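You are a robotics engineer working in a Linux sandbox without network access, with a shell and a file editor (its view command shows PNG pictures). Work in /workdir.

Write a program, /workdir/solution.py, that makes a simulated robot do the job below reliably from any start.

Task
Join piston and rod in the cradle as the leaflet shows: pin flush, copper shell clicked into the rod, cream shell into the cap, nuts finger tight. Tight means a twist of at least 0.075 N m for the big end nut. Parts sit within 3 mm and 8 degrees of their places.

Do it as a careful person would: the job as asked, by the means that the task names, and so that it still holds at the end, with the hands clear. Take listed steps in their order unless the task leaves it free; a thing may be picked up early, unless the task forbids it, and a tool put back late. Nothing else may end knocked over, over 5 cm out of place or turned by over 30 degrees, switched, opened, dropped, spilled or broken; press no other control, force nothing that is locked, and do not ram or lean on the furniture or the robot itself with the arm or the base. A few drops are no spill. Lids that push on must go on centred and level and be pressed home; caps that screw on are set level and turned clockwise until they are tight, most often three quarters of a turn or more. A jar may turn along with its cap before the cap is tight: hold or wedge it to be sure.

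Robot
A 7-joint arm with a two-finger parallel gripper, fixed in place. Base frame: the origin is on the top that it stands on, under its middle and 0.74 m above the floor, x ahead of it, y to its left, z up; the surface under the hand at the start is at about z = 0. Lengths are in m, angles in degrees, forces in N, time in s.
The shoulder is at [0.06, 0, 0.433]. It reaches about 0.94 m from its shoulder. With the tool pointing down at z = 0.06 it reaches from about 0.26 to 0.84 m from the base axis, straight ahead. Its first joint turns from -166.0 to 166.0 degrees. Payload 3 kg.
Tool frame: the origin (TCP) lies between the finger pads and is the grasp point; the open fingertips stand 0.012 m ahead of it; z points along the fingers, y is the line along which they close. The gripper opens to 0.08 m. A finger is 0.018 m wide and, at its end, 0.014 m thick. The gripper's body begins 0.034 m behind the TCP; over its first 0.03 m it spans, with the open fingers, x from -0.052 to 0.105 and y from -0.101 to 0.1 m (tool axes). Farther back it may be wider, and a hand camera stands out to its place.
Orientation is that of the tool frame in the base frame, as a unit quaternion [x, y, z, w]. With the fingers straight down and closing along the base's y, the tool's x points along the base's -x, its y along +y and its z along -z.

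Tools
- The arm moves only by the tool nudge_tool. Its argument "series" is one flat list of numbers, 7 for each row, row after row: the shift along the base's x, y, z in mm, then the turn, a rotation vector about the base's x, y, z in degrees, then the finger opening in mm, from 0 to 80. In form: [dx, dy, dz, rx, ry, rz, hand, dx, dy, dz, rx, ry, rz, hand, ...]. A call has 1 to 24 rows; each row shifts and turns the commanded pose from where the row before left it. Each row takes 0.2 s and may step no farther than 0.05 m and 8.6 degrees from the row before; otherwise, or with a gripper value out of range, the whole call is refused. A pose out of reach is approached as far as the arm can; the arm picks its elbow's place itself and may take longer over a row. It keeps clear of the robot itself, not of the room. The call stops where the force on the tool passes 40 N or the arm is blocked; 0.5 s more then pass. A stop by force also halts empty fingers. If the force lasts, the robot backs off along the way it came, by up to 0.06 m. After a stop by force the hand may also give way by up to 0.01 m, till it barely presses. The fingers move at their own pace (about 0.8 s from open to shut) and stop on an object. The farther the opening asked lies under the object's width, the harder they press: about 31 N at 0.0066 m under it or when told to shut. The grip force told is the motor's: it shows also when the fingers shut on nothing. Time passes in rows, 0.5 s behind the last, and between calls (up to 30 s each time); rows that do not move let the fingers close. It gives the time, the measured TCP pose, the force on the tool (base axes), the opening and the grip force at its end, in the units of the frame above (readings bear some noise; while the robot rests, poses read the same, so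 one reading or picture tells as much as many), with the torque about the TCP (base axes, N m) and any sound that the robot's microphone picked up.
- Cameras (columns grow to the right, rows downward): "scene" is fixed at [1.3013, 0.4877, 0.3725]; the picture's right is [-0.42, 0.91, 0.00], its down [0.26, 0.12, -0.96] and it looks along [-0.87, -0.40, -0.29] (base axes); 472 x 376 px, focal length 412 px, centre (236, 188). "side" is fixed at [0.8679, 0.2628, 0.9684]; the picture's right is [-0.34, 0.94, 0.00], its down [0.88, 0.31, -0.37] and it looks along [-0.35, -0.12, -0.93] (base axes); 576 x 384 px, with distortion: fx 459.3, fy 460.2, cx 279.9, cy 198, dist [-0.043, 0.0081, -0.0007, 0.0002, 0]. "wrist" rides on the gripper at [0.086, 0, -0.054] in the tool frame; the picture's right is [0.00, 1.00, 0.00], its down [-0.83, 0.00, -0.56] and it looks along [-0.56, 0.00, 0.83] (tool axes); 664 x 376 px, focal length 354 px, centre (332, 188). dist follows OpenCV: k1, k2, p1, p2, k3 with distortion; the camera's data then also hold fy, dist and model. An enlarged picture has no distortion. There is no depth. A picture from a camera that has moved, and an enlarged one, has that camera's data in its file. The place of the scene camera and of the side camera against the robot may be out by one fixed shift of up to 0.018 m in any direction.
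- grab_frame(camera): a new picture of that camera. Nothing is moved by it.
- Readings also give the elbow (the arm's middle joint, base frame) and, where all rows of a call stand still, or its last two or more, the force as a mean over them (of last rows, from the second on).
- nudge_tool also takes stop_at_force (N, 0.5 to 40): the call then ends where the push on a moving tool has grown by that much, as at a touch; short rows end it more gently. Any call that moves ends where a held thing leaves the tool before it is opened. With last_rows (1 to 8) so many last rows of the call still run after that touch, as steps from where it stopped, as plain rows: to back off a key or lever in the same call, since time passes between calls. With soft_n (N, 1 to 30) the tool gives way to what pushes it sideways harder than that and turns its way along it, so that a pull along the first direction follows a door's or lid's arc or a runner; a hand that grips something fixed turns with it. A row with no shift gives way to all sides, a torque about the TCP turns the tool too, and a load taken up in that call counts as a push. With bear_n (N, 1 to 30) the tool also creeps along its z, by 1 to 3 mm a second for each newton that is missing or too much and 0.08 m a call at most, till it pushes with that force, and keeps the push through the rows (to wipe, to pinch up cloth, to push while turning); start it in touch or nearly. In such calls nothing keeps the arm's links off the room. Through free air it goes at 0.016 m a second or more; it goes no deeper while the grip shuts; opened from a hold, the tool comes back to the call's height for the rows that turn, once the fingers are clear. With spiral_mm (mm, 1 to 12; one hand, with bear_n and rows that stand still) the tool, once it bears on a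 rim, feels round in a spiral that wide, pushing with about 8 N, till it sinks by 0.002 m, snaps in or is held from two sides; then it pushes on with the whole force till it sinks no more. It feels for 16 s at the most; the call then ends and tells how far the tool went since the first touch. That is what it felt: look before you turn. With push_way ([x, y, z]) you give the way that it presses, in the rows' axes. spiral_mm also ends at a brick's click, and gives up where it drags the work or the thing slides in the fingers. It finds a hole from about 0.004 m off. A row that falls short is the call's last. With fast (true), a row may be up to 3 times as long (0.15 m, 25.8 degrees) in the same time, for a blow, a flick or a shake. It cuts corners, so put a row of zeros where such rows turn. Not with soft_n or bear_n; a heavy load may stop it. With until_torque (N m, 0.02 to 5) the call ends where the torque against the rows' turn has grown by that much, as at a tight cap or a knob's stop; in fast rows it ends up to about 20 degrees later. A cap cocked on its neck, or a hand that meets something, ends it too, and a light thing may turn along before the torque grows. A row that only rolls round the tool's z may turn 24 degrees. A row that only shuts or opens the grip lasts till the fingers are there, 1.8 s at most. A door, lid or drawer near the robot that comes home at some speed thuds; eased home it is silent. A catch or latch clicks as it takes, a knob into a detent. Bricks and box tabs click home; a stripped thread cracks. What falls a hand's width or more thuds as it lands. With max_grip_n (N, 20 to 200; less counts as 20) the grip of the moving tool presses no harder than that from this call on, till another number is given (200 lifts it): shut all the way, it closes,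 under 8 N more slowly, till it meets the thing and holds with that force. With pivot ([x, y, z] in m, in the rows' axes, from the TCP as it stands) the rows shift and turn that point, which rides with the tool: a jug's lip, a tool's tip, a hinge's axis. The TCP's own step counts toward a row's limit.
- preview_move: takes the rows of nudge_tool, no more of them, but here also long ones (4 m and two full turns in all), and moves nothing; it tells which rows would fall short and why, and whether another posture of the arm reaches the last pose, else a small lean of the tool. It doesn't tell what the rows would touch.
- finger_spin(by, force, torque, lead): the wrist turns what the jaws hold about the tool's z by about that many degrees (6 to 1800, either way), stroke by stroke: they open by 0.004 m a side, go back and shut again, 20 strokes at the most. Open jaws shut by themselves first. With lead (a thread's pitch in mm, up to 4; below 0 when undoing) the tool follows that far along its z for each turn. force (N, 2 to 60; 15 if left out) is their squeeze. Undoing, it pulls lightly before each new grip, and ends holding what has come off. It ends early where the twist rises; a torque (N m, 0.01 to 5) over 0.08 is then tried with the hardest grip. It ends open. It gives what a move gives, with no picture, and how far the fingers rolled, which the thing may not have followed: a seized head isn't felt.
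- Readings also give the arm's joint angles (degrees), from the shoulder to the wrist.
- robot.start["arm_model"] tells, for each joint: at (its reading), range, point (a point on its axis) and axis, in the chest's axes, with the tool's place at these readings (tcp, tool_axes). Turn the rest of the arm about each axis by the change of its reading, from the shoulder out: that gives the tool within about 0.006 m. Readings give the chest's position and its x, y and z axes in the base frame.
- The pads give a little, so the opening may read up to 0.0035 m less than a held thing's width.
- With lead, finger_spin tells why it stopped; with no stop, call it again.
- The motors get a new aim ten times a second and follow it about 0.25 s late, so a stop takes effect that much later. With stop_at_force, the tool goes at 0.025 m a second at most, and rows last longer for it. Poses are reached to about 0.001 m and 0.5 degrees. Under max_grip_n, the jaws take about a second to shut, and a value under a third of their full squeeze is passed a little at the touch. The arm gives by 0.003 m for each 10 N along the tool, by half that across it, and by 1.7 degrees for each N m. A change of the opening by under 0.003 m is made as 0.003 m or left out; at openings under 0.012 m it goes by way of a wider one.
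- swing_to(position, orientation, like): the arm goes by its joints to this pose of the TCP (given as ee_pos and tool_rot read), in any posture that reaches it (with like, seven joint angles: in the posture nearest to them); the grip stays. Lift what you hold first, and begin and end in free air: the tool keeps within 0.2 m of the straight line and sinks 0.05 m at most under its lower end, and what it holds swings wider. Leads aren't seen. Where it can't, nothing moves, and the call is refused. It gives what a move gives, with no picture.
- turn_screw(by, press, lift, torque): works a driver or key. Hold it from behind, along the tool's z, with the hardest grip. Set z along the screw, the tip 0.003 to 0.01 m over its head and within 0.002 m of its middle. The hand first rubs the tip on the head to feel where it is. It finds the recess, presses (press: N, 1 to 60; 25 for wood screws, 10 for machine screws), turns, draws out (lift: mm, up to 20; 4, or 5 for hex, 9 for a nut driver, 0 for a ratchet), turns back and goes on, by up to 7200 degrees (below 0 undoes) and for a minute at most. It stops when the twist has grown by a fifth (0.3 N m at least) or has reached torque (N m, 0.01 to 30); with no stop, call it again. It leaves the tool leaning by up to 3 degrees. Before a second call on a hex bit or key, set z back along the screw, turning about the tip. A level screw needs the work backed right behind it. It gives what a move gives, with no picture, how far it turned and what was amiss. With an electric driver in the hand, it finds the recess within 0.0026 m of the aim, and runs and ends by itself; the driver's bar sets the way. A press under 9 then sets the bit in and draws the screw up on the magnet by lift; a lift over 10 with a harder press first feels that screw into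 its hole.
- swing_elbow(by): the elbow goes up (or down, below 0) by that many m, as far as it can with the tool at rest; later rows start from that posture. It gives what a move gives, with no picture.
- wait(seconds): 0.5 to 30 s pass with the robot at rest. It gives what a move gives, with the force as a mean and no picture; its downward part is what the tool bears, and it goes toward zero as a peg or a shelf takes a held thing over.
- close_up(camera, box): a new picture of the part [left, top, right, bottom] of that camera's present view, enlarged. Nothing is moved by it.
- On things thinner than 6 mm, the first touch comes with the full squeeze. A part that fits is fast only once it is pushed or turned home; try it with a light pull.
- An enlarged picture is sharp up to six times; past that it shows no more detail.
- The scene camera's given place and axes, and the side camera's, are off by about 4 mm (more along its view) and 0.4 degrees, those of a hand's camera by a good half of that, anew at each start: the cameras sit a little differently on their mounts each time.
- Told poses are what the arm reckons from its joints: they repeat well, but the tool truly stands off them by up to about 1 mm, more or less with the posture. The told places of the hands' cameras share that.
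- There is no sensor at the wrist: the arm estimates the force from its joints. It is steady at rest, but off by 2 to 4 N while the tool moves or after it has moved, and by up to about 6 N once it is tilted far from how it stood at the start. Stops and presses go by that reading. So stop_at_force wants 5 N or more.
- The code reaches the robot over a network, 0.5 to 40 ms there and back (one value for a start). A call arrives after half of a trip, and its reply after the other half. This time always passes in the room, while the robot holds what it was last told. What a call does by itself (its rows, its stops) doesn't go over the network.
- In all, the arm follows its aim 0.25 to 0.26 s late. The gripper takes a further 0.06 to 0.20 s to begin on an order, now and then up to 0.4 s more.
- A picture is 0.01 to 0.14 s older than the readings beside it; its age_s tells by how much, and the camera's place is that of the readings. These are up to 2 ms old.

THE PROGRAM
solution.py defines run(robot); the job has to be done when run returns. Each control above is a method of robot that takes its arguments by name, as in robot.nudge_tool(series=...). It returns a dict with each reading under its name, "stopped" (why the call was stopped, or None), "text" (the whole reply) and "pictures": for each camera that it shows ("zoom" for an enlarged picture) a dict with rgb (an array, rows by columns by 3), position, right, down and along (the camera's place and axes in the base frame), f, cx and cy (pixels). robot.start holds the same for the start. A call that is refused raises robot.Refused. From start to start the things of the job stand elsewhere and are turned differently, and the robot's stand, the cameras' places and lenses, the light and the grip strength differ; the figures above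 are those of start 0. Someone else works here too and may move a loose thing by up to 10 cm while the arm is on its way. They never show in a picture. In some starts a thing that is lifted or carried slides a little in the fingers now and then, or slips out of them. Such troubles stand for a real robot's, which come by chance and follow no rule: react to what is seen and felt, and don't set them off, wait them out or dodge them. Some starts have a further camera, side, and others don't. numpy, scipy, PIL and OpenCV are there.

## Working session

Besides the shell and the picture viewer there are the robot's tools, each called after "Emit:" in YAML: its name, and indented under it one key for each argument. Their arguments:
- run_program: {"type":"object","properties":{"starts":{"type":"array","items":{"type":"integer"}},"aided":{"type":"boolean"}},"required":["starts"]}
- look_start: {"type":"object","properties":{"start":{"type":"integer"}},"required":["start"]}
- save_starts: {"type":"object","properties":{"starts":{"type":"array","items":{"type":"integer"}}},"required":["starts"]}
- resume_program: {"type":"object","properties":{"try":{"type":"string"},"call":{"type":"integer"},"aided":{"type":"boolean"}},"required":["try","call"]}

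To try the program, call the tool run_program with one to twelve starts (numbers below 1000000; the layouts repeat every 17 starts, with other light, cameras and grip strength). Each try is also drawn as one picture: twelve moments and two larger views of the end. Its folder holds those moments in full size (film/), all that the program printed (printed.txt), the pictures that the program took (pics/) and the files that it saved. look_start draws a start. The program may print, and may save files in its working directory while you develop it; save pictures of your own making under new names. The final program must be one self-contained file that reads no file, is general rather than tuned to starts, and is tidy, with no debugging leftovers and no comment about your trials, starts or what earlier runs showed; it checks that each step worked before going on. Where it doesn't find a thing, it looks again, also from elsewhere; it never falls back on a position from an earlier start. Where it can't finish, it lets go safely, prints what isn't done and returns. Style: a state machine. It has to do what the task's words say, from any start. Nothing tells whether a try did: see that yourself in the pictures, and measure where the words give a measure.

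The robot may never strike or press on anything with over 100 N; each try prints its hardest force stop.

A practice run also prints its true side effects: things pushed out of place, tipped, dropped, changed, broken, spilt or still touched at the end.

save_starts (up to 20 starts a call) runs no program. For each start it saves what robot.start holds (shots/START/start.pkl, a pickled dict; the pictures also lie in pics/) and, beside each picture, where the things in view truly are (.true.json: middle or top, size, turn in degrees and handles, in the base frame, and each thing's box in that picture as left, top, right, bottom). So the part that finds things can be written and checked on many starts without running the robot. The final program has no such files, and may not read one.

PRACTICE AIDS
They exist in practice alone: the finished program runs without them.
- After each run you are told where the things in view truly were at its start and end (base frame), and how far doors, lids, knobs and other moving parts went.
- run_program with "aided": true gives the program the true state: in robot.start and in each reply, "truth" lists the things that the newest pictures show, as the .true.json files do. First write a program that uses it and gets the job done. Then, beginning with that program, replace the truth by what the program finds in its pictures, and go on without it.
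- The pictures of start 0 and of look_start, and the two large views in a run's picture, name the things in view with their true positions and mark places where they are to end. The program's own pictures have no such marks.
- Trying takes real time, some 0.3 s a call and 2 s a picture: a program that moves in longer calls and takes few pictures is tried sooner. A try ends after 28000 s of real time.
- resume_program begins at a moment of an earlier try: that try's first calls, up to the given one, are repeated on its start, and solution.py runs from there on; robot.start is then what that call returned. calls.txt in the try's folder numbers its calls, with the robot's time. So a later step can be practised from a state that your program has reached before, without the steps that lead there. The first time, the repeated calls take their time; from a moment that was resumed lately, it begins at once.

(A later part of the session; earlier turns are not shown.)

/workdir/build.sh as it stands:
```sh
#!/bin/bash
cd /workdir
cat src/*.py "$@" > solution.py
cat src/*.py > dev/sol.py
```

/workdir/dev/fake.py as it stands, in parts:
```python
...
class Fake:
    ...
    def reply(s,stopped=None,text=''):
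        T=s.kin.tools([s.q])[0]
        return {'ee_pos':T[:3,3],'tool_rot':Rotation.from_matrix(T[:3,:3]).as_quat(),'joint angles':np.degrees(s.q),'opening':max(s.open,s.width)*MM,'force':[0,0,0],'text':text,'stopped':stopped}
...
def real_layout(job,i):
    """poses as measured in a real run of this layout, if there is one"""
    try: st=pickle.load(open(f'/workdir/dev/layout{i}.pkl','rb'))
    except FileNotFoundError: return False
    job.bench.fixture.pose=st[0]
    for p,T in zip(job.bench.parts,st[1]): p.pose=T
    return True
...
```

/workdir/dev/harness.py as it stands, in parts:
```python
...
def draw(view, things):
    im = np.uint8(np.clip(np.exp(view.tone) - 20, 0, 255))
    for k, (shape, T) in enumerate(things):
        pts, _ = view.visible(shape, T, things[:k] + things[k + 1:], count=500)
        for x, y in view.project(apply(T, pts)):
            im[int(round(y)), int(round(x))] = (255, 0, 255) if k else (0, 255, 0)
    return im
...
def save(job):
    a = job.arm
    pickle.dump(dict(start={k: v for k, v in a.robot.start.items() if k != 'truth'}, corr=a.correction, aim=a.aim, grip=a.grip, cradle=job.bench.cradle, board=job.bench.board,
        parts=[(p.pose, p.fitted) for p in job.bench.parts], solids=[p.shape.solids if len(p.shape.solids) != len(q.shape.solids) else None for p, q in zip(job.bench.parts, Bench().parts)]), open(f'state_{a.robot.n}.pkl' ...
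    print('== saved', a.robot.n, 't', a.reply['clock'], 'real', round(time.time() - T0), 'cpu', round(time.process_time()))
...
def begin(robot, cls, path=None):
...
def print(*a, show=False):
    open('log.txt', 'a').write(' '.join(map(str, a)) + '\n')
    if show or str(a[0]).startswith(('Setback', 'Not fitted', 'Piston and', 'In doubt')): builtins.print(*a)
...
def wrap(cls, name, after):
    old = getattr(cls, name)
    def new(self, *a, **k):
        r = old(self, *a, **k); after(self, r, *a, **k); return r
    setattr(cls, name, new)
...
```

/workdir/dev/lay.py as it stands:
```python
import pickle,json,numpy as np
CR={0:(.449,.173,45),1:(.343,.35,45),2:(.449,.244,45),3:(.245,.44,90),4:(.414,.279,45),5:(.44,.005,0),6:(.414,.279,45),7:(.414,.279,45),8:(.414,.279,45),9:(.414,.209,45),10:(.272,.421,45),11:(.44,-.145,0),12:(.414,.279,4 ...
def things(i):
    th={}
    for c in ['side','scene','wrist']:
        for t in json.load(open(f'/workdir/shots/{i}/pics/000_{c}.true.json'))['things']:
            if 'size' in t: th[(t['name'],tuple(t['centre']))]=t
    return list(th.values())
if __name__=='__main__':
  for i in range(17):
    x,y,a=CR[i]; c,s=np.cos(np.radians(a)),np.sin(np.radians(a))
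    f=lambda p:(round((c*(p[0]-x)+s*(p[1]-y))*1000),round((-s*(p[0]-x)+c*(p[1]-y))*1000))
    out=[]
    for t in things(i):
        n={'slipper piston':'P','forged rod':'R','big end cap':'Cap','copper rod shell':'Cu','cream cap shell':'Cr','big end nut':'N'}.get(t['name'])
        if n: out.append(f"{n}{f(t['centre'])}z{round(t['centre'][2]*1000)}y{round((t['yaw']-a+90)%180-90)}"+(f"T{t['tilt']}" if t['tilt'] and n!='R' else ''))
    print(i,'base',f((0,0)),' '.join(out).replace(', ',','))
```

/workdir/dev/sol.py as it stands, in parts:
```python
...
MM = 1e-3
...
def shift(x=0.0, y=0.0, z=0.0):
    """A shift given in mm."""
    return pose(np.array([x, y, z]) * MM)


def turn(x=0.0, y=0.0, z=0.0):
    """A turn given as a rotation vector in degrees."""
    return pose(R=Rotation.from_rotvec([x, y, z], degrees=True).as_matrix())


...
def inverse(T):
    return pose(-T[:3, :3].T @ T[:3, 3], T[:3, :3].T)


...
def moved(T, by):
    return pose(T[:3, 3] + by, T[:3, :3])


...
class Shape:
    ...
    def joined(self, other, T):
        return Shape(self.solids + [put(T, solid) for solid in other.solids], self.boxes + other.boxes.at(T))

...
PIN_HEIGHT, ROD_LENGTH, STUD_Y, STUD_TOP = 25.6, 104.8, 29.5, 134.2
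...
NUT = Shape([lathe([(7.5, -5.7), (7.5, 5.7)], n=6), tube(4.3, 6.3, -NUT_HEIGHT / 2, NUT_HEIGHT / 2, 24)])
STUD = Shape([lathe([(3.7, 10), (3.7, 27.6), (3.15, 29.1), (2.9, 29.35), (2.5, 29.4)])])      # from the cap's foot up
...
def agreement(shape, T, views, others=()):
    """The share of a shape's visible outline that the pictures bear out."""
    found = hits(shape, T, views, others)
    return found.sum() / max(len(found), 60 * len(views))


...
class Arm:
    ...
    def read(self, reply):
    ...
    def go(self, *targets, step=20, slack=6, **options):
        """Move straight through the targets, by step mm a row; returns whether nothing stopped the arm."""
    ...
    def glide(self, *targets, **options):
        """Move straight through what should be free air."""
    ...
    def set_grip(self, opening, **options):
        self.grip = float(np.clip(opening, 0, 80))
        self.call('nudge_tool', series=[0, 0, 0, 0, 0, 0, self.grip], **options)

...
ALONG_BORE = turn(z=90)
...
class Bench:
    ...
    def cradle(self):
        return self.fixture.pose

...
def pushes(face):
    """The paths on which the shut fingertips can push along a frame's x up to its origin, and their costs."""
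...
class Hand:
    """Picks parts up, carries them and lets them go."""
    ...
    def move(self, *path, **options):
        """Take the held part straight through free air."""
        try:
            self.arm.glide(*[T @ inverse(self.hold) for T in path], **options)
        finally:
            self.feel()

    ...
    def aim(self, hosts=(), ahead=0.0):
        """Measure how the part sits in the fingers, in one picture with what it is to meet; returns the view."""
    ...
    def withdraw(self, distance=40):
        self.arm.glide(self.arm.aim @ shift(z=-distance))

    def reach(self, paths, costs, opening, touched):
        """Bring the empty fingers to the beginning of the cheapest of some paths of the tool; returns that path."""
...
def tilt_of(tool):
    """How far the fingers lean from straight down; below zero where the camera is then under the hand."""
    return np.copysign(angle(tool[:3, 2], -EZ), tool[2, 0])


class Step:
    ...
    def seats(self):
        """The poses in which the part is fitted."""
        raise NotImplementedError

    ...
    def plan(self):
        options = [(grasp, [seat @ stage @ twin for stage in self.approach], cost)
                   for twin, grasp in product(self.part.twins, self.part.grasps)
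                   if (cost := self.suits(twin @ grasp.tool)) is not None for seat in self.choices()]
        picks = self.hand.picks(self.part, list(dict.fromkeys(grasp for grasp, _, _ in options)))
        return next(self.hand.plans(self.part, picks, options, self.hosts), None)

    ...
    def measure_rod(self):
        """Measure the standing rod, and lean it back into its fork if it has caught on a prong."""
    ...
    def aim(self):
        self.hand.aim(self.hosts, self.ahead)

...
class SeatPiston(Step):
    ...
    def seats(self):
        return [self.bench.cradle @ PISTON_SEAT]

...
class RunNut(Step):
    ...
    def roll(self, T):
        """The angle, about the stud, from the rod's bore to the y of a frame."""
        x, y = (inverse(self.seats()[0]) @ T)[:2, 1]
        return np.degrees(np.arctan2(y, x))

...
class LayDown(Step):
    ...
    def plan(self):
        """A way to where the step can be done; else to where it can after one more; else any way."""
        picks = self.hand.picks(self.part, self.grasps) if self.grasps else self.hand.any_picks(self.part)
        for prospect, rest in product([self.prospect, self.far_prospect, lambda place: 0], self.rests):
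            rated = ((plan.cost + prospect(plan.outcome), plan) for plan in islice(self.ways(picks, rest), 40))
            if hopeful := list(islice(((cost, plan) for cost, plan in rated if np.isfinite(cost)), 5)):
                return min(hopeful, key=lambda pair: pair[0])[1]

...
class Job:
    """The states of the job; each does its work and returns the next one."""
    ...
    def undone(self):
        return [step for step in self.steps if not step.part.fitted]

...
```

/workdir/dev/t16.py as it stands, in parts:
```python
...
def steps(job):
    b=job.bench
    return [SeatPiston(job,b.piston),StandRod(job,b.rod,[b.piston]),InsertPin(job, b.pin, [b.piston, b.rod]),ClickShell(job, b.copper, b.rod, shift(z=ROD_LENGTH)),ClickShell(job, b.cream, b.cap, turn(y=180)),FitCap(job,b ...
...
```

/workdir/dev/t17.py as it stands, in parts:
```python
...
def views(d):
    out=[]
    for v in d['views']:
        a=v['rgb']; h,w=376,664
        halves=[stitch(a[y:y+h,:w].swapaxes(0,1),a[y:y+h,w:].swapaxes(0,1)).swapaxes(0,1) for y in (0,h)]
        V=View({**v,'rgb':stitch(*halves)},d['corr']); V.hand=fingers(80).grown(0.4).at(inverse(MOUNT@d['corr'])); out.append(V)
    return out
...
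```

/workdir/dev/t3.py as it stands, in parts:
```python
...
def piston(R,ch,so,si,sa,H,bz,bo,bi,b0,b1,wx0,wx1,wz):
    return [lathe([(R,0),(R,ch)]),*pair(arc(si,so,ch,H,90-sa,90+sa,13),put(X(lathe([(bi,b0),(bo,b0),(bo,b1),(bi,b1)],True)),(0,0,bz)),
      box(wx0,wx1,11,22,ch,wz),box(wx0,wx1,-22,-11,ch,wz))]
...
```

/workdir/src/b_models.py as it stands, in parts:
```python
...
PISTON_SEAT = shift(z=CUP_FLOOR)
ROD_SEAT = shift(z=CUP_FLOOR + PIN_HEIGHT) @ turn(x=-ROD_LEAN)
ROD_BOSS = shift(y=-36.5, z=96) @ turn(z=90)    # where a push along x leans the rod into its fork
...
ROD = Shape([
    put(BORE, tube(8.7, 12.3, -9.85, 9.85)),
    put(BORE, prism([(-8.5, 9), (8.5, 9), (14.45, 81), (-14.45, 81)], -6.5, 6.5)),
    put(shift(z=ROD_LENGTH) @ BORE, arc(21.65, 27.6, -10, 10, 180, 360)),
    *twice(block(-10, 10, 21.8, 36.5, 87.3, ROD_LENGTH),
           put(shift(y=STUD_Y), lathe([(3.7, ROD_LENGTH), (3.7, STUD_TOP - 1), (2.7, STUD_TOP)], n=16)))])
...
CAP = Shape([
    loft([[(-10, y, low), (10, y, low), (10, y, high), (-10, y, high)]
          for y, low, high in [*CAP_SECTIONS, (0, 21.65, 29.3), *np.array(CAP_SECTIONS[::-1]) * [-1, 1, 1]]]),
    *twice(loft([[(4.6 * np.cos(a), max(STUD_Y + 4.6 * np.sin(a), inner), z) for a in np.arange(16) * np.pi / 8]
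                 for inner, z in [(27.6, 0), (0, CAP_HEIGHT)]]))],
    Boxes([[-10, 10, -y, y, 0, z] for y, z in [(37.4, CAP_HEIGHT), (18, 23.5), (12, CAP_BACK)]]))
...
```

View /tmp/m.png

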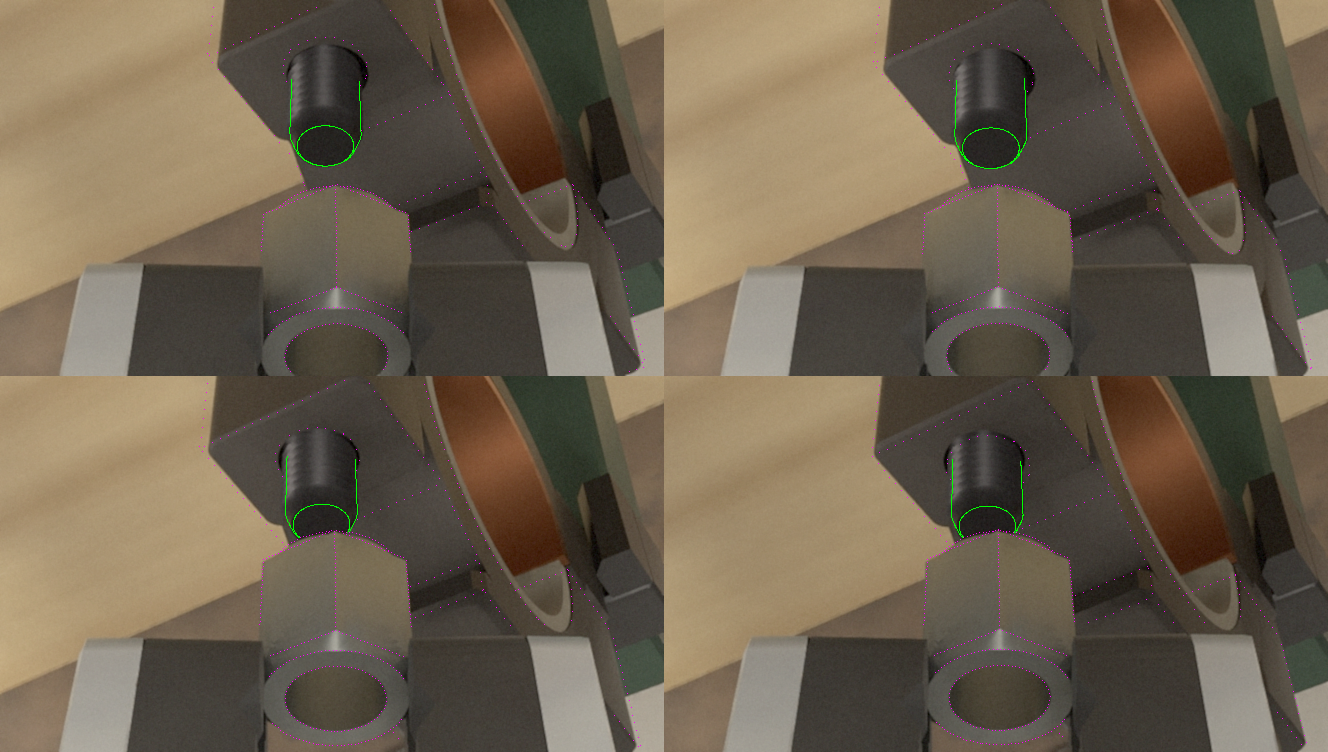

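```bash
cd /workdir; python3 - <<'E'
s=open('dev/harness.py').read()
s+='''_refine = refine
def refine(shape, T, views, doubt, reaches, others=(), anchors=(), *a, **k):
    R = _refine(shape, T, views, doubt, reaches, others, anchors, *a, **k)
    if shape is STUD:
        v = views[0]
        print('  stud', v.n, f'{agreement(STUD, R, views, [*others, *anchors]):.2f}', 'from cap', (inverse(T) @ R)[:3, 3] / MM)
        Image.fromarray(draw(v, [(STUD, R), *others, *anchors])).save(f'ov_{v.n:04d}s.jpg', quality=90)
    return R
_nut_aim = RunNut.aim
def nut_aim(self):
    before = self.seats()[0]; _nut_aim(self)
    print('  stud moved', (inverse(before) @ self.seats()[0])[:3, 3] / MM, 'hold', self.hand.hold[:3, 3] / MM, 'roll', round(self.roll(self.arm.pose @ turn(z=-90))))
RunNut.aim = nut_aim
wrap(Hand, 'shove', lambda s, r, face, proud, force, touched: print('shove', touched[0].name, round(proud, 1), force))
_push = Hand.push
def push(self, *p, **k):
    r = _push(self, *p, **k)
    if self.part.shape is NUT: print('  landed', (inverse(p[-1]) @ self.part.pose)[:3, 3] / MM, 'world', (self.part.pose - p[-1])[:3, 3] / MM)
    return r
Hand.push = push
'''
open('dev/harness.py','w').write(s)
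E
cat > dev/r_probe.py <<'E'

# practice: probe the window round the measured stud, and park the rod on a prong
MAX_SETBACKS = 24
class Probe(Dev):
    def fit(self):
        task = self.task; key = ('probes', task.part.name)
        if isinstance(task, RunNut) and not self.rounds[key]:
            self.rounds[key] += 1
            hand, planned = self.hand, task.seats()[0]
            hover, goal = self.plan.path[1], moved(self.plan.path[2], planned[:3, 2] * 6 * MM)
            for x, y in [(0, 0), (1.2, 0), (-1.2, 0), (0, -1.2), (0, 1.2)]:
                hand.move(hover); task.aim()
                offset = planned[:3, :2] @ [x, y] * MM + (task.seats()[0] - planned)[:3, 3]
                hand.move(moved(hover, offset - planned[:3, 2] * 1.5 * MM))
                left = hand.push(moved(goal, offset))
                print('probe', task.part.name, x, y, round(left, 2), (inverse(task.seats()[0]) @ task.part.pose)[:3, 3] / MM, bool(self.arm.reply['stopped']))
            hand.move(hover)
            task.bench.rod.pose = moved(task.bench.rod.pose, (planned - task.seats()[0])[:3, 3])
        return super().fit()
    def park(self):
        b, arm = self.bench, self.arm
        self.task.measure_rod()
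        grips = [shift(z=ROD_LENGTH + 29) @ ALONG_BORE @ turn(y=180) @ turn(z=r) for r in (0, 180)]
        rod = b.rod.pose
        _, tool = self.hand.reach([[rod @ g @ shift(z=-40), rod @ g] for g in grips], 0, 32, [b.rod])
        g = inverse(rod) @ tool
        arm.glide(tool); arm.set_grip(0)
        side = 1 if self.arm.robot.n % 2 else -1
        arm.go(rod @ turn(x=6.2) @ g, step=3, stop_at_force=10)
        arm.go(rod @ shift(x=side * 2.6) @ turn(x=6.2) @ g, step=1, stop_at_force=6)
        arm.go(rod @ shift(x=side * 2.6) @ turn(x=4.8) @ g, step=1, stop_at_force=5)
        arm.set_grip(36); self.hand.withdraw()
        print('rod parked for practice', show=True)
        return self.choose
    def choose(self):
        if self.undone() == self.steps[-1:] and not self.rounds['park']:
            self.rounds['park'] += 1
            return self.park
        return super().choose()
def run(robot):
    try: begin(robot, Probe).run()
    except Exception: print(traceback.format_exc(), show=True)
E
./build.sh dev/harness.py dev/r_probe.py; awk 'length>120' dev/sol.py; cd dev; sed -n 1,80p fake.py
```

```text
"""kinematics-only stand-in. usage: fake.py 3 4:7 ... (layout:seed moves a part / drops one)"""
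import sys, pickle, time, traceback; sys.path.insert(0,'/workdir/dev')
import sol
from sol import *
import lay
np.set_printoptions(precision=2, suppress=True, linewidth=200)
class Refused(Exception): pass
class Fake:
    Refused=Refused
    def __init__(s,i):
        s.start=pickle.load(open(f'/workdir/shots/{i}/start.pkl','rb')); s.kin=Kinematics(s.start); s.q=np.radians(s.start['joint angles'])
        s.kin.limits=np.radians(s.start['arm_model']['range'])
        s.aim=s.kin.tools([s.q])[0]; s.open=80; s.width=0; s.swings=0; s.spun=0
    def reply(s,stopped=None,text=''):
        T=s.kin.tools([s.q])[0]
        return {'ee_pos':T[:3,3],'tool_rot':Rotation.from_matrix(T[:3,:3]).as_quat(),'joint angles':np.degrees(s.q),'opening':max(s.open,s.width)*MM,'force':[0,0,0],'text':text,'stopped':stopped}
    def nudge_tool(s,series,**o):
        for r in np.reshape(series,(-1,7)):
            s.aim=pose(s.aim[:3,3]+r[:3]*MM,(turn(*r[3:6])@s.aim)[:3,:3]); s.open=r[6]
            if r[6]>s.width: s.width=0
        q,ok=s.kin.solve(s.aim,s.q,ease=0.0); s.q=q[0]
        return s.reply(None if ok[0] else 'out of reach', 'heard: snap' if o.get('stop_at_force')==5 else '')
    def swing_to(s,position,orientation,like):
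        s.aim=pose(position,Rotation.from_quat(orientation).as_matrix()); s.q=s.kin.solve(s.aim,np.radians(like),ease=0)[0][0]; s.swings+=1
        return s.reply()
    def finger_spin(s,by,**o):
        s.width=0; s.open=21; return s.reply('the twist at the wrist rose to the torque asked for')
class Pic:
    def __init__(s,arm): s.pose=s.nominal=arm.pose@arm.mount; s.eye=s.pose[:3,3]; s.tool=arm.pose
Arm.picture=lambda s,*a:Pic(s)
Arm.mosaic=lambda s:Pic(s)
Sight.track=lambda s,part,v,strays,*a,**k:Fit(200,.9,strays[0] if part.engaged and 'nut' in part.name else part.pose)
def measure(s,part):
    v=[s.look_at(part)]; v.append(s.look_at(part,v)); return v
Sight.measure=measure
Sight.follow_cradle=Sight.find_leaflet=lambda s:None
InsertPin.convinced=lambda s,seen:True
_pick=Hand.pick
def pick(s,part,plan):
    g=s.arm.set_grip
    def sg(o,**k):
        if o==0: s.arm.robot.width=plan.grasp.width
        g(o,**k)
    s.arm.set_grip=sg
    try: _pick(s,part,plan)
    finally: del s.arm.set_grip
Hand.pick=pick
def from_truth(job, things):
    b = job.bench; nuts = list(b.nuts)
    names = {'slipper piston': b.piston, 'forged rod': b.rod, 'big end cap': b.cap, 'copper rod shell': b.copper, 'cream cap shell': b.cream, 'bright piston pin': b.pin}
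    h = job.sight.heading(b.cradle)
    for t in things:
        p = (nuts.pop() if nuts else None) if t['name'] == 'big end nut' else names.get(t['name'])
        if not p: continue
        R = turn(z=t['yaw']) @ p.rests[0]
        if p is b.rod: R = turn(z=h + (t['yaw'] - h - 83 + 90) % 180 - 90) @ ON_FACE
        if p is b.pin: R = turn(z=h)
        p.pose = pose(t['centre']) @ R @ pose(-p.shape.middle)
    if b.pin.pose is None: b.pin.pose=b.cradle@shift(230,10,20)
def real_layout(job,i):
    """poses as measured in a real run of this layout, if there is one"""
    try: st=pickle.load(open(f'/workdir/dev/layout{i}.pkl','rb'))
    except FileNotFoundError: return False
    job.bench.fixture.pose=st[0]
    for p,T in zip(job.bench.parts,st[1]): p.pose=T
    return True
def displace(job,part,rng,drop):
    b=job.bench; old=part.pose
    for _ in range(500):
        d=rng.uniform(-1,1,2)*(0.25 if drop else 0.1)
        if np.linalg.norm(d)>(0.25 if drop else 0.1): continue
        R=old[:3,:3]
        if drop: R=(turn(z=rng.uniform(0,360))@part.rests[rng.integers(len(part.rests))])[:3,:3]
        mid=apply(old,part.shape.middle)+[*d,0]
        T=b.rested(part.shape,pose(mid,R)@pose(-part.shape.middle))
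        g=b.ground(apply(T,part.shape.hull)); c=apply(inverse(b.cradle),mid)/MM
        if np.ptp(g)<1e-6 and part.shape.boxes.gap(T,b.things(part))[0]>2 and -215<c[1]<140 and abs(c[0])<420 and np.hypot(mid[0]-.06,mid[1])<0.8 and np.hypot(mid[0],mid[1])>0.28:
            part.pose=T; return f"{'drop' if drop else 'move'} {part.name} {c.round()} up{T[2,:3].round(1)}"
    return 'none'
LOG=[]
```

```bash
cd /workdir/dev; sed -i 's/^InsertPin.convinced=.*/&\nRunNut.aim=lambda s:s.hand.aim()/' fake.py; (timeout 280 python3 fake.py 7 > /tmp/f1.txt 2>&1 &) ; cat > t_shove.py <<'E'
from off import *
import fake
for i in (0,3,7,8,13,16):
    job=Job(fake.Fake(i)); fake.real_layout(job,i); b=job.bench; b.board=b.cradle
    for p in b.parts: p.pose=None; p.fitted=True
    b.piston.pose=b.cradle@PISTON_SEAT; b.rod.pose=b.cradle@ROD_SEAT@turn(x=5)
    b.rod.shape=ROD.joined(CAP,shift(z=ROD_LENGTH))
    paths,costs=pushes(b.cradle@ROD_SEAT@ROD_BOSS)
    more,q=job.hand.costs(paths,[0]*len(paths),[b.rod]); k=np.argmin(more+costs)
    print(i,np.isfinite(more).sum(),round(more[k],1),costs[k],round(tilt_of(paths[k][1])),np.degrees(q[k]).round())
E
timeout 200 python3 t_shove.py; sleep 45; cat /tmp/f1.txt | tail -5
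```

```text
0 135 0.0 0.0 57 [  0.  35.  -0. 114.  37.  81.  22.]
3 140 0.0 0.0 57 [ 45.  42.   0. 101.  36.  86.  25.]Traceback (most recent call last):
  File "/workdir/dev/t_shove.py", line 6, in <module>
    b.piston.pose=b.cradle@PISTON_SEAT; b.rod.pose=b.cradle@ROD_SEAT@turn(x=5)
                  ~~~~~~~~^~~~~~~~~~~~
ValueError: matmul: Input operand 0 does not have enough dimensions (has 0, gufunc core with signature (n?,k),(k,m?)->(n?,m?) requires 1)
```

```bash
sleep 40; cat /tmp/f1.txt | tail -5; cd /workdir; tail -3 solution.py
```

```text
7 OK 61s swings 307 | Sea:pis c2.8 | Sta:rod c4.5 | Ins:pin c3.9 | Lay:cop c4.2 | Cli:cop c2.1 | Cli:cre c2.2 | Lay:cap c6.8 | Fit:cap c1.2 | Run:fir c2.7 | Run:sec c5.7
def run(robot):
    try: begin(robot, Probe).run()
    except Exception: print(traceback.format_exc(), show=True)
```

Emit:
run_program:
  starts: [1027,1026,12,8,1,625,408,516]

```text
start 1027: the program ran to its end; ended at 1094 s after 821 calls; force stops 0; side effects: none; picture: runs/055_start1027/film.png
truly, at the start (base frame, m): slipper piston middle [0.273, 0.211, 0.036], turned -168.0 degrees; forged rod middle [0.344, 0.068, 0.022], turned -52.0 degrees; bright piston pin middle [0.569, 0.449, 0.02], turned -41.0 degrees; big end cap middle [0.496, 0.182, 0.027], turned 169.0 degrees; copper rod shell middle [0.506, 0.373, 0.023], turned 141.0 degrees; cream cap shell middle [0.443, 0.435, 0.023], turned 18.0 degrees; big end nut middle [0.755, 0.339, 0.007], turned 176.0 degrees; big end nut middle [0.523, 0.1, 0.007], turned 127.0 degrees; piston job board middle [0.428, 0.265, 0.012], turned 45.0 degrees; piston cradle middle [0.414, 0.279, 0.089], turned 45.0 degrees
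truly, at the end (base frame, m): slipper piston middle [0.398, 0.299, 0.078], turned -135.0 degrees; forged rod middle [0.4, 0.297, 0.14], turned 45.0 degrees; bright piston pin middle [0.398, 0.299, 0.079], turned 135.0 degrees; big end cap middle [0.401, 0.296, 0.199], turned -134.0 degrees; copper rod shell middle [0.401, 0.297, 0.173], turned -135.0 degrees; cream cap shell middle [0.401, 0.296, 0.195], turned -133.0 degrees; big end nut middle [0.759, 0.343, 0.007], turned 175.0 degrees; big end nut middle [0.523, 0.1, 0.007], turned 127.0 degrees; piston cradle middle [0.414, 0.279, 0.089], turned 45.0 degrees
Setback: the cap has slipped out of the fingers.
Setback: the stud of the first nut is not where it was.
Setback: the rod is not where it was left.
Setback: the rod is not where it was left.
Setback: the rod is not where it was left.
Setback: the rod is not where it was left.
Setback: the rod is not where it was left.
Setback: the rod is not where it was left.
Setback: the rod is not where it was left.
Setback: the rod is not where it was left.
Setback: the rod is not where it was left.
Setback: the rod is not where it was left.
Setback: the rod is not where it was left.
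Not fitted: first nut, second nut.

start 1026: the program ran to its end; ended at 1432 s after 1024 calls; force stops 0; side effects: none; picture: runs/055_start1026/film.png
truly, at the start (base frame, m): slipper piston middle [0.562, 0.227, 0.036], turned -59.0 degrees; forged rod middle [0.344, 0.068, 0.022], turned -57.0 degrees; bright piston pin middle [0.569, 0.449, 0.02], turned -43.0 degrees; big end cap middle [0.285, 0.197, 0.027], turned -54.0 degrees; copper rod shell middle [0.688, 0.283, 0.011], turned 37.0 degrees; cream cap shell middle [0.731, 0.339, 0.011], turned 138.0 degrees; big end nut middle [0.545, 0.379, 0.019], turned 32.0 degrees; big end nut middle [0.495, 0.419, 0.019], turned 106.0 degrees; piston leaflet middle [0.183, 0.431, 0.133], turned 42.0 degrees; piston cradle middle [0.414, 0.279, 0.089], turned 45.0 degrees; piston job board middle [0.428, 0.265, 0.012], turned 45.0 degrees
truly, at the end (base frame, m): slipper piston middle [0.446, 0.24, 0.082], turned -130.0 degrees; forged rod middle [0.492, 0.2, 0.064], turned -130.0 degrees; bright piston pin middle [0.447, 0.239, 0.081], turned 139.0 degrees; big end cap middle [0.535, 0.163, 0.049], turned 50.0 degrees; copper rod shell middle [0.516, 0.18, 0.056], turned -130.0 degrees; cream cap shell middle [0.532, 0.166, 0.051], turned 50.0 degrees; big end nut middle [0.545, 0.379, 0.019], turned 32.0 degrees; big end nut middle [0.494, 0.418, 0.019], turned 106.0 degrees; piston cradle middle [0.414, 0.279, 0.089], turned 45.0 degrees
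Setback: the pin has slipped out of the fingers.
Setback: the pin has slipped out of the fingers.
Setback: the copper shell has slipped out of the fingers.
Setback: the stud of the first nut is not where it was.
Setback: the rod is not where it was left.
Setback: the rod is not where it was left.
Setback: the rod is not where it was left.
Setback: the rod is not where it was left.
Setback: the rod is not where it was left.
Setback: the rod is not where it was left.
Setback: the rod is not where it was left.
Setback: the rod is not where it was left.
Setback: the rod is not where it was left.
Setback: the rod is not where it was left.
Setback: the rod is not where it was left.
Not fitted: first nut, second nut.

start 12: the program ran to its end; ended at 1510 s after 1176 calls; force stops 0; side effects: none; picture: runs/055_start12/film.png
truly, at the start (base frame, m): slipper piston middle [0.303, 0.178, 0.036], turned -63.0 degrees; forged rod middle [0.344, 0.068, 0.022], turned -52.0 degrees; bright piston pin middle [0.569, 0.449, 0.02], turned -41.0 degrees; big end cap middle [0.501, 0.072, 0.015], turned -44.0 degrees; copper rod shell middle [0.486, 0.148, 0.023], turned -59.0 degrees; cream cap shell middle [0.599, 0.231, 0.023], turned 44.0 degrees; big end nut middle [0.738, 0.458, 0.007], turned 135.0 degrees; big end nut middle [0.615, 0.551, 0.007], turned 171.0 degrees; piston cradle middle [0.414, 0.279, 0.089], turned 45.0 degrees; piston job board middle [0.428, 0.265, 0.012], turned 45.0 degrees
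truly, at the end (base frame, m): slipper piston middle [0.414, 0.279, 0.069], turned 44.0 degrees; forged rod middle [0.412, 0.281, 0.132], turned -135.0 degrees; bright piston pin middle [0.413, 0.278, 0.071], turned 134.0 degrees; big end cap middle [0.41, 0.283, 0.191], turned 45.0 degrees; copper rod shell middle [0.411, 0.282, 0.165], turned -135.0 degrees; cream cap shell middle [0.41, 0.283, 0.186], turned 47.0 degrees; big end nut middle [0.389, 0.304, 0.207], turned -64.0 degrees; big end nut middle [0.615, 0.551, 0.007], turned 171.0 degrees; piston cradle middle [0.413, 0.279, 0.089], turned 45.0 degrees
Setback: the cap is not where it seemed to be.
Setback: the first nut is not on its stud.
Setback: the first nut is nowhere to be seen.
Setback: the first nut is not on its stud.
Setback: the first nut is nowhere to be seen.
Setback: the first nut is not on its stud.
Setback: the first nut is nowhere to be seen.
Not fitted: first nut, second nut.

start 8: the program ran to its end; ended at 1587 s after 876 calls; force stops 0; side effects: none; picture: runs/055_start8/film.png
truly, at the start (base frame, m): slipper piston middle [0.262, 0.134, 0.036], turned 45.0 degrees; forged rod middle [0.344, 0.068, 0.022], turned -51.0 degrees; bright piston pin middle [0.569, 0.449, 0.02], turned -44.0 degrees; big end cap middle [0.54, 0.143, 0.021], turned 66.0 degrees; copper rod shell middle [0.76, 0.427, 0.011], turned 96.0 degrees; cream cap shell middle [0.59, 0.301, 0.023], turned 152.0 degrees; big end nut middle [0.501, 0.343, 0.019], turned -121.0 degrees; big end nut middle [0.36, 0.369, 0.019], turned 117.0 degrees; piston leaflet middle [0.18, 0.498, 0.133], turned 50.0 degrees
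truly, at the end (base frame, m): slipper piston middle [0.414, 0.279, 0.069], turned 44.0 degrees; forged rod middle [0.408, 0.284, 0.132], turned -136.0 degrees; bright piston pin middle [0.415, 0.28, 0.071], turned 134.0 degrees; big end cap middle [0.402, 0.29, 0.19], turned -136.0 degrees; copper rod shell middle [0.405, 0.287, 0.164], turned 42.0 degrees; cream cap shell middle [0.403, 0.29, 0.186], turned -136.0 degrees; big end nut middle [0.382, 0.312, 0.197], turned 120.0 degrees; big end nut middle [0.422, 0.27, 0.205], turned 58.0 degrees; piston cradle middle [0.413, 0.279, 0.089], turned 45.0 degrees
rod parked for practice
Piston and rod are joined.

start 1: the program ran to its end; ended at 1615 s after 916 calls; force stops 0; side effects: none; picture: runs/055_start1/film.png
truly, at the start (base frame, m): slipper piston middle [0.181, 0.305, 0.036], turned -27.0 degrees; forged rod middle [0.273, 0.139, 0.022], turned -54.0 degrees; bright piston pin middle [0.499, 0.52, 0.02], turned -43.0 degrees; big end cap middle [0.457, 0.483, 0.027], turned 38.0 degrees; copper rod shell middle [0.562, 0.307, 0.011], turned 152.0 degrees; cream cap shell middle [0.426, 0.438, 0.023], turned 79.0 degrees; big end nut middle [0.489, 0.346, 0.019], turned 69.0 degrees; big end nut middle [0.715, 0.483, 0.007], turned -142.0 degrees; piston cradle middle [0.343, 0.35, 0.089], turned 45.0 degrees; piston job board middle [0.357, 0.336, 0.012], turned 45.0 degrees; piston leaflet middle [0.192, 0.617, 0.133], turned 56.0 degrees
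truly, at the end (base frame, m): slipper piston middle [0.343, 0.35, 0.069], turned -136.0 degrees; forged rod middle [0.337, 0.355, 0.132], turned -137.0 degrees; bright piston pin middle [0.344, 0.35, 0.071], turned -46.0 degrees; big end cap middle [0.332, 0.36, 0.19], turned 43.0 degrees; copper rod shell middle [0.335, 0.358, 0.164], turned -137.0 degrees; cream cap shell middle [0.332, 0.36, 0.186], turned 43.0 degrees; big end nut middle [0.311, 0.382, 0.198], turned -116.0 degrees; big end nut middle [0.351, 0.34, 0.205], turned -121.0 degrees; piston cradle middle [0.343, 0.35, 0.089], turned 45.0 degrees
rod parked for practice
Piston and rod are joined.

start 625: the program ran to its end; ended at 1986 s after 1188 calls; force stops 0; side effects: none; picture: runs/055_start625/film.png
truly, at the start (base frame, m): slipper piston middle [0.34, 0.23, 0.036], turned 90.0 degrees; forged rod middle [0.445, 0.241, 0.022], turned -12.0 degrees; bright piston pin middle [0.335, 0.67, 0.02], turned 3.0 degrees; big end cap middle [0.508, 0.571, 0.027], turned 15.0 degrees; copper rod shell middle [0.36, 0.33, 0.023], turned -92.0 degrees; cream cap shell middle [0.391, 0.575, 0.023], turned -4.0 degrees; big end nut middle [0.466, 0.361, 0.019], turned -14.0 degrees; big end nut middle [0.534, 0.47, 0.007], turned 176.0 degrees; piston leaflet middle [0.087, 0.458, 0.133], turned 89.0 degrees; piston cradle middle [0.345, 0.44, 0.089], turned 90.0 degrees; piston job board middle [0.365, 0.44, 0.012], turned 90.0 degrees
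truly, at the end (base frame, m): slipper piston middle [0.345, 0.44, 0.069], turned 90.0 degrees; forged rod middle [0.338, 0.439, 0.132], turned 90.0 degrees; bright piston pin middle [0.345, 0.439, 0.071], turned -179.0 degrees; big end cap middle [0.33, 0.44, 0.19], turned 90.0 degrees; copper rod shell middle [0.334, 0.439, 0.164], turned -90.0 degrees; cream cap shell middle [0.33, 0.44, 0.186], turned -91.0 degrees; big end nut middle [0.3, 0.44, 0.198], turned -75.0 degrees; big end nut middle [0.358, 0.439, 0.205], turned -142.0 degrees; piston cradle middle [0.345, 0.44, 0.089], turned 90.0 degrees
Setback: the copper shell has slipped out of the fingers.
Setback: the cream shell has slipped out of the fingers.
Setback: the stud of the first nut is not where it was.
rod parked for practice
Piston and rod are joined.

start 408: the program ran to its end; ended at 1670 s after 1003 calls; force stops 0; side effects: none; picture: runs/055_start408/film.png
truly, at the start (base frame, m): slipper piston middle [0.349, 0.077, 0.036], turned -10.0 degrees; forged rod middle [0.379, -0.038, 0.022], turned -53.0 degrees; bright piston pin middle [0.605, 0.343, 0.02], turned -41.0 degrees; big end cap middle [0.53, 0.027, 0.027], turned 96.0 degrees; copper rod shell middle [0.49, 0.364, 0.023], turned -9.0 degrees; cream cap shell middle [0.545, 0.276, 0.023], turned -100.0 degrees; big end nut middle [0.648, 0.087, 0.007], turned -86.0 degrees; big end nut middle [0.757, 0.367, 0.007], turned -45.0 degrees; piston cradle middle [0.449, 0.173, 0.089], turned 45.0 degrees; piston job board middle [0.463, 0.159, 0.012], turned 45.0 degrees
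truly, at the end (base frame, m): slipper piston middle [0.449, 0.173, 0.069], turned 44.0 degrees; forged rod middle [0.444, 0.178, 0.132], turned -136.0 degrees; bright piston pin middle [0.449, 0.172, 0.071], turned 134.0 degrees; big end cap middle [0.438, 0.184, 0.19], turned -136.0 degrees; copper rod shell middle [0.441, 0.181, 0.164], turned 43.0 degrees; cream cap shell middle [0.439, 0.184, 0.186], turned 43.0 degrees; big end nut middle [0.458, 0.163, 0.205], turned -125.0 degrees; big end nut middle [0.417, 0.206, 0.197], turned -60.0 degrees; piston cradle middle [0.449, 0.173, 0.089], turned 45.0 degrees
Setback: the rod has slipped out of the fingers.
Setback: the cap is not where it seemed to be.
Setback: the first nut has slipped out of the fingers.
rod parked for practice
Piston and rod are joined.

start 516: the program ran to its end; ended at 1526 s after 874 calls; force stops 0; side effects: none; picture: runs/055_start516/film.png
truly, at the start (base frame, m): slipper piston middle [0.562, 0.227, 0.036], turned -59.0 degrees; forged rod middle [0.344, 0.068, 0.022], turned -57.0 degrees; bright piston pin middle [0.569, 0.449, 0.02], turned -43.0 degrees; big end cap middle [0.285, 0.197, 0.027], turned -54.0 degrees; copper rod shell middle [0.688, 0.283, 0.011], turned 37.0 degrees; cream cap shell middle [0.731, 0.339, 0.011], turned 138.0 degrees; big end nut middle [0.545, 0.379, 0.019], turned 32.0 degrees; big end nut middle [0.495, 0.419, 0.019], turned 106.0 degrees
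truly, at the end (base frame, m): slipper piston middle [0.414, 0.279, 0.069], turned -135.0 degrees; forged rod middle [0.408, 0.284, 0.132], turned -136.0 degrees; bright piston pin middle [0.415, 0.28, 0.071], turned 135.0 degrees; big end cap middle [0.403, 0.291, 0.19], turned 44.0 degrees; copper rod shell middle [0.405, 0.287, 0.164], turned 44.0 degrees; cream cap shell middle [0.403, 0.29, 0.186], turned 44.0 degrees; big end nut middle [0.382, 0.312, 0.198], turned -1.0 degrees; big end nut middle [0.422, 0.27, 0.205], turned 56.0 degrees; piston cradle middle [0.414, 0.279, 0.089], turned 45.0 degrees
rod parked for practice
Piston and rod are joined.
```

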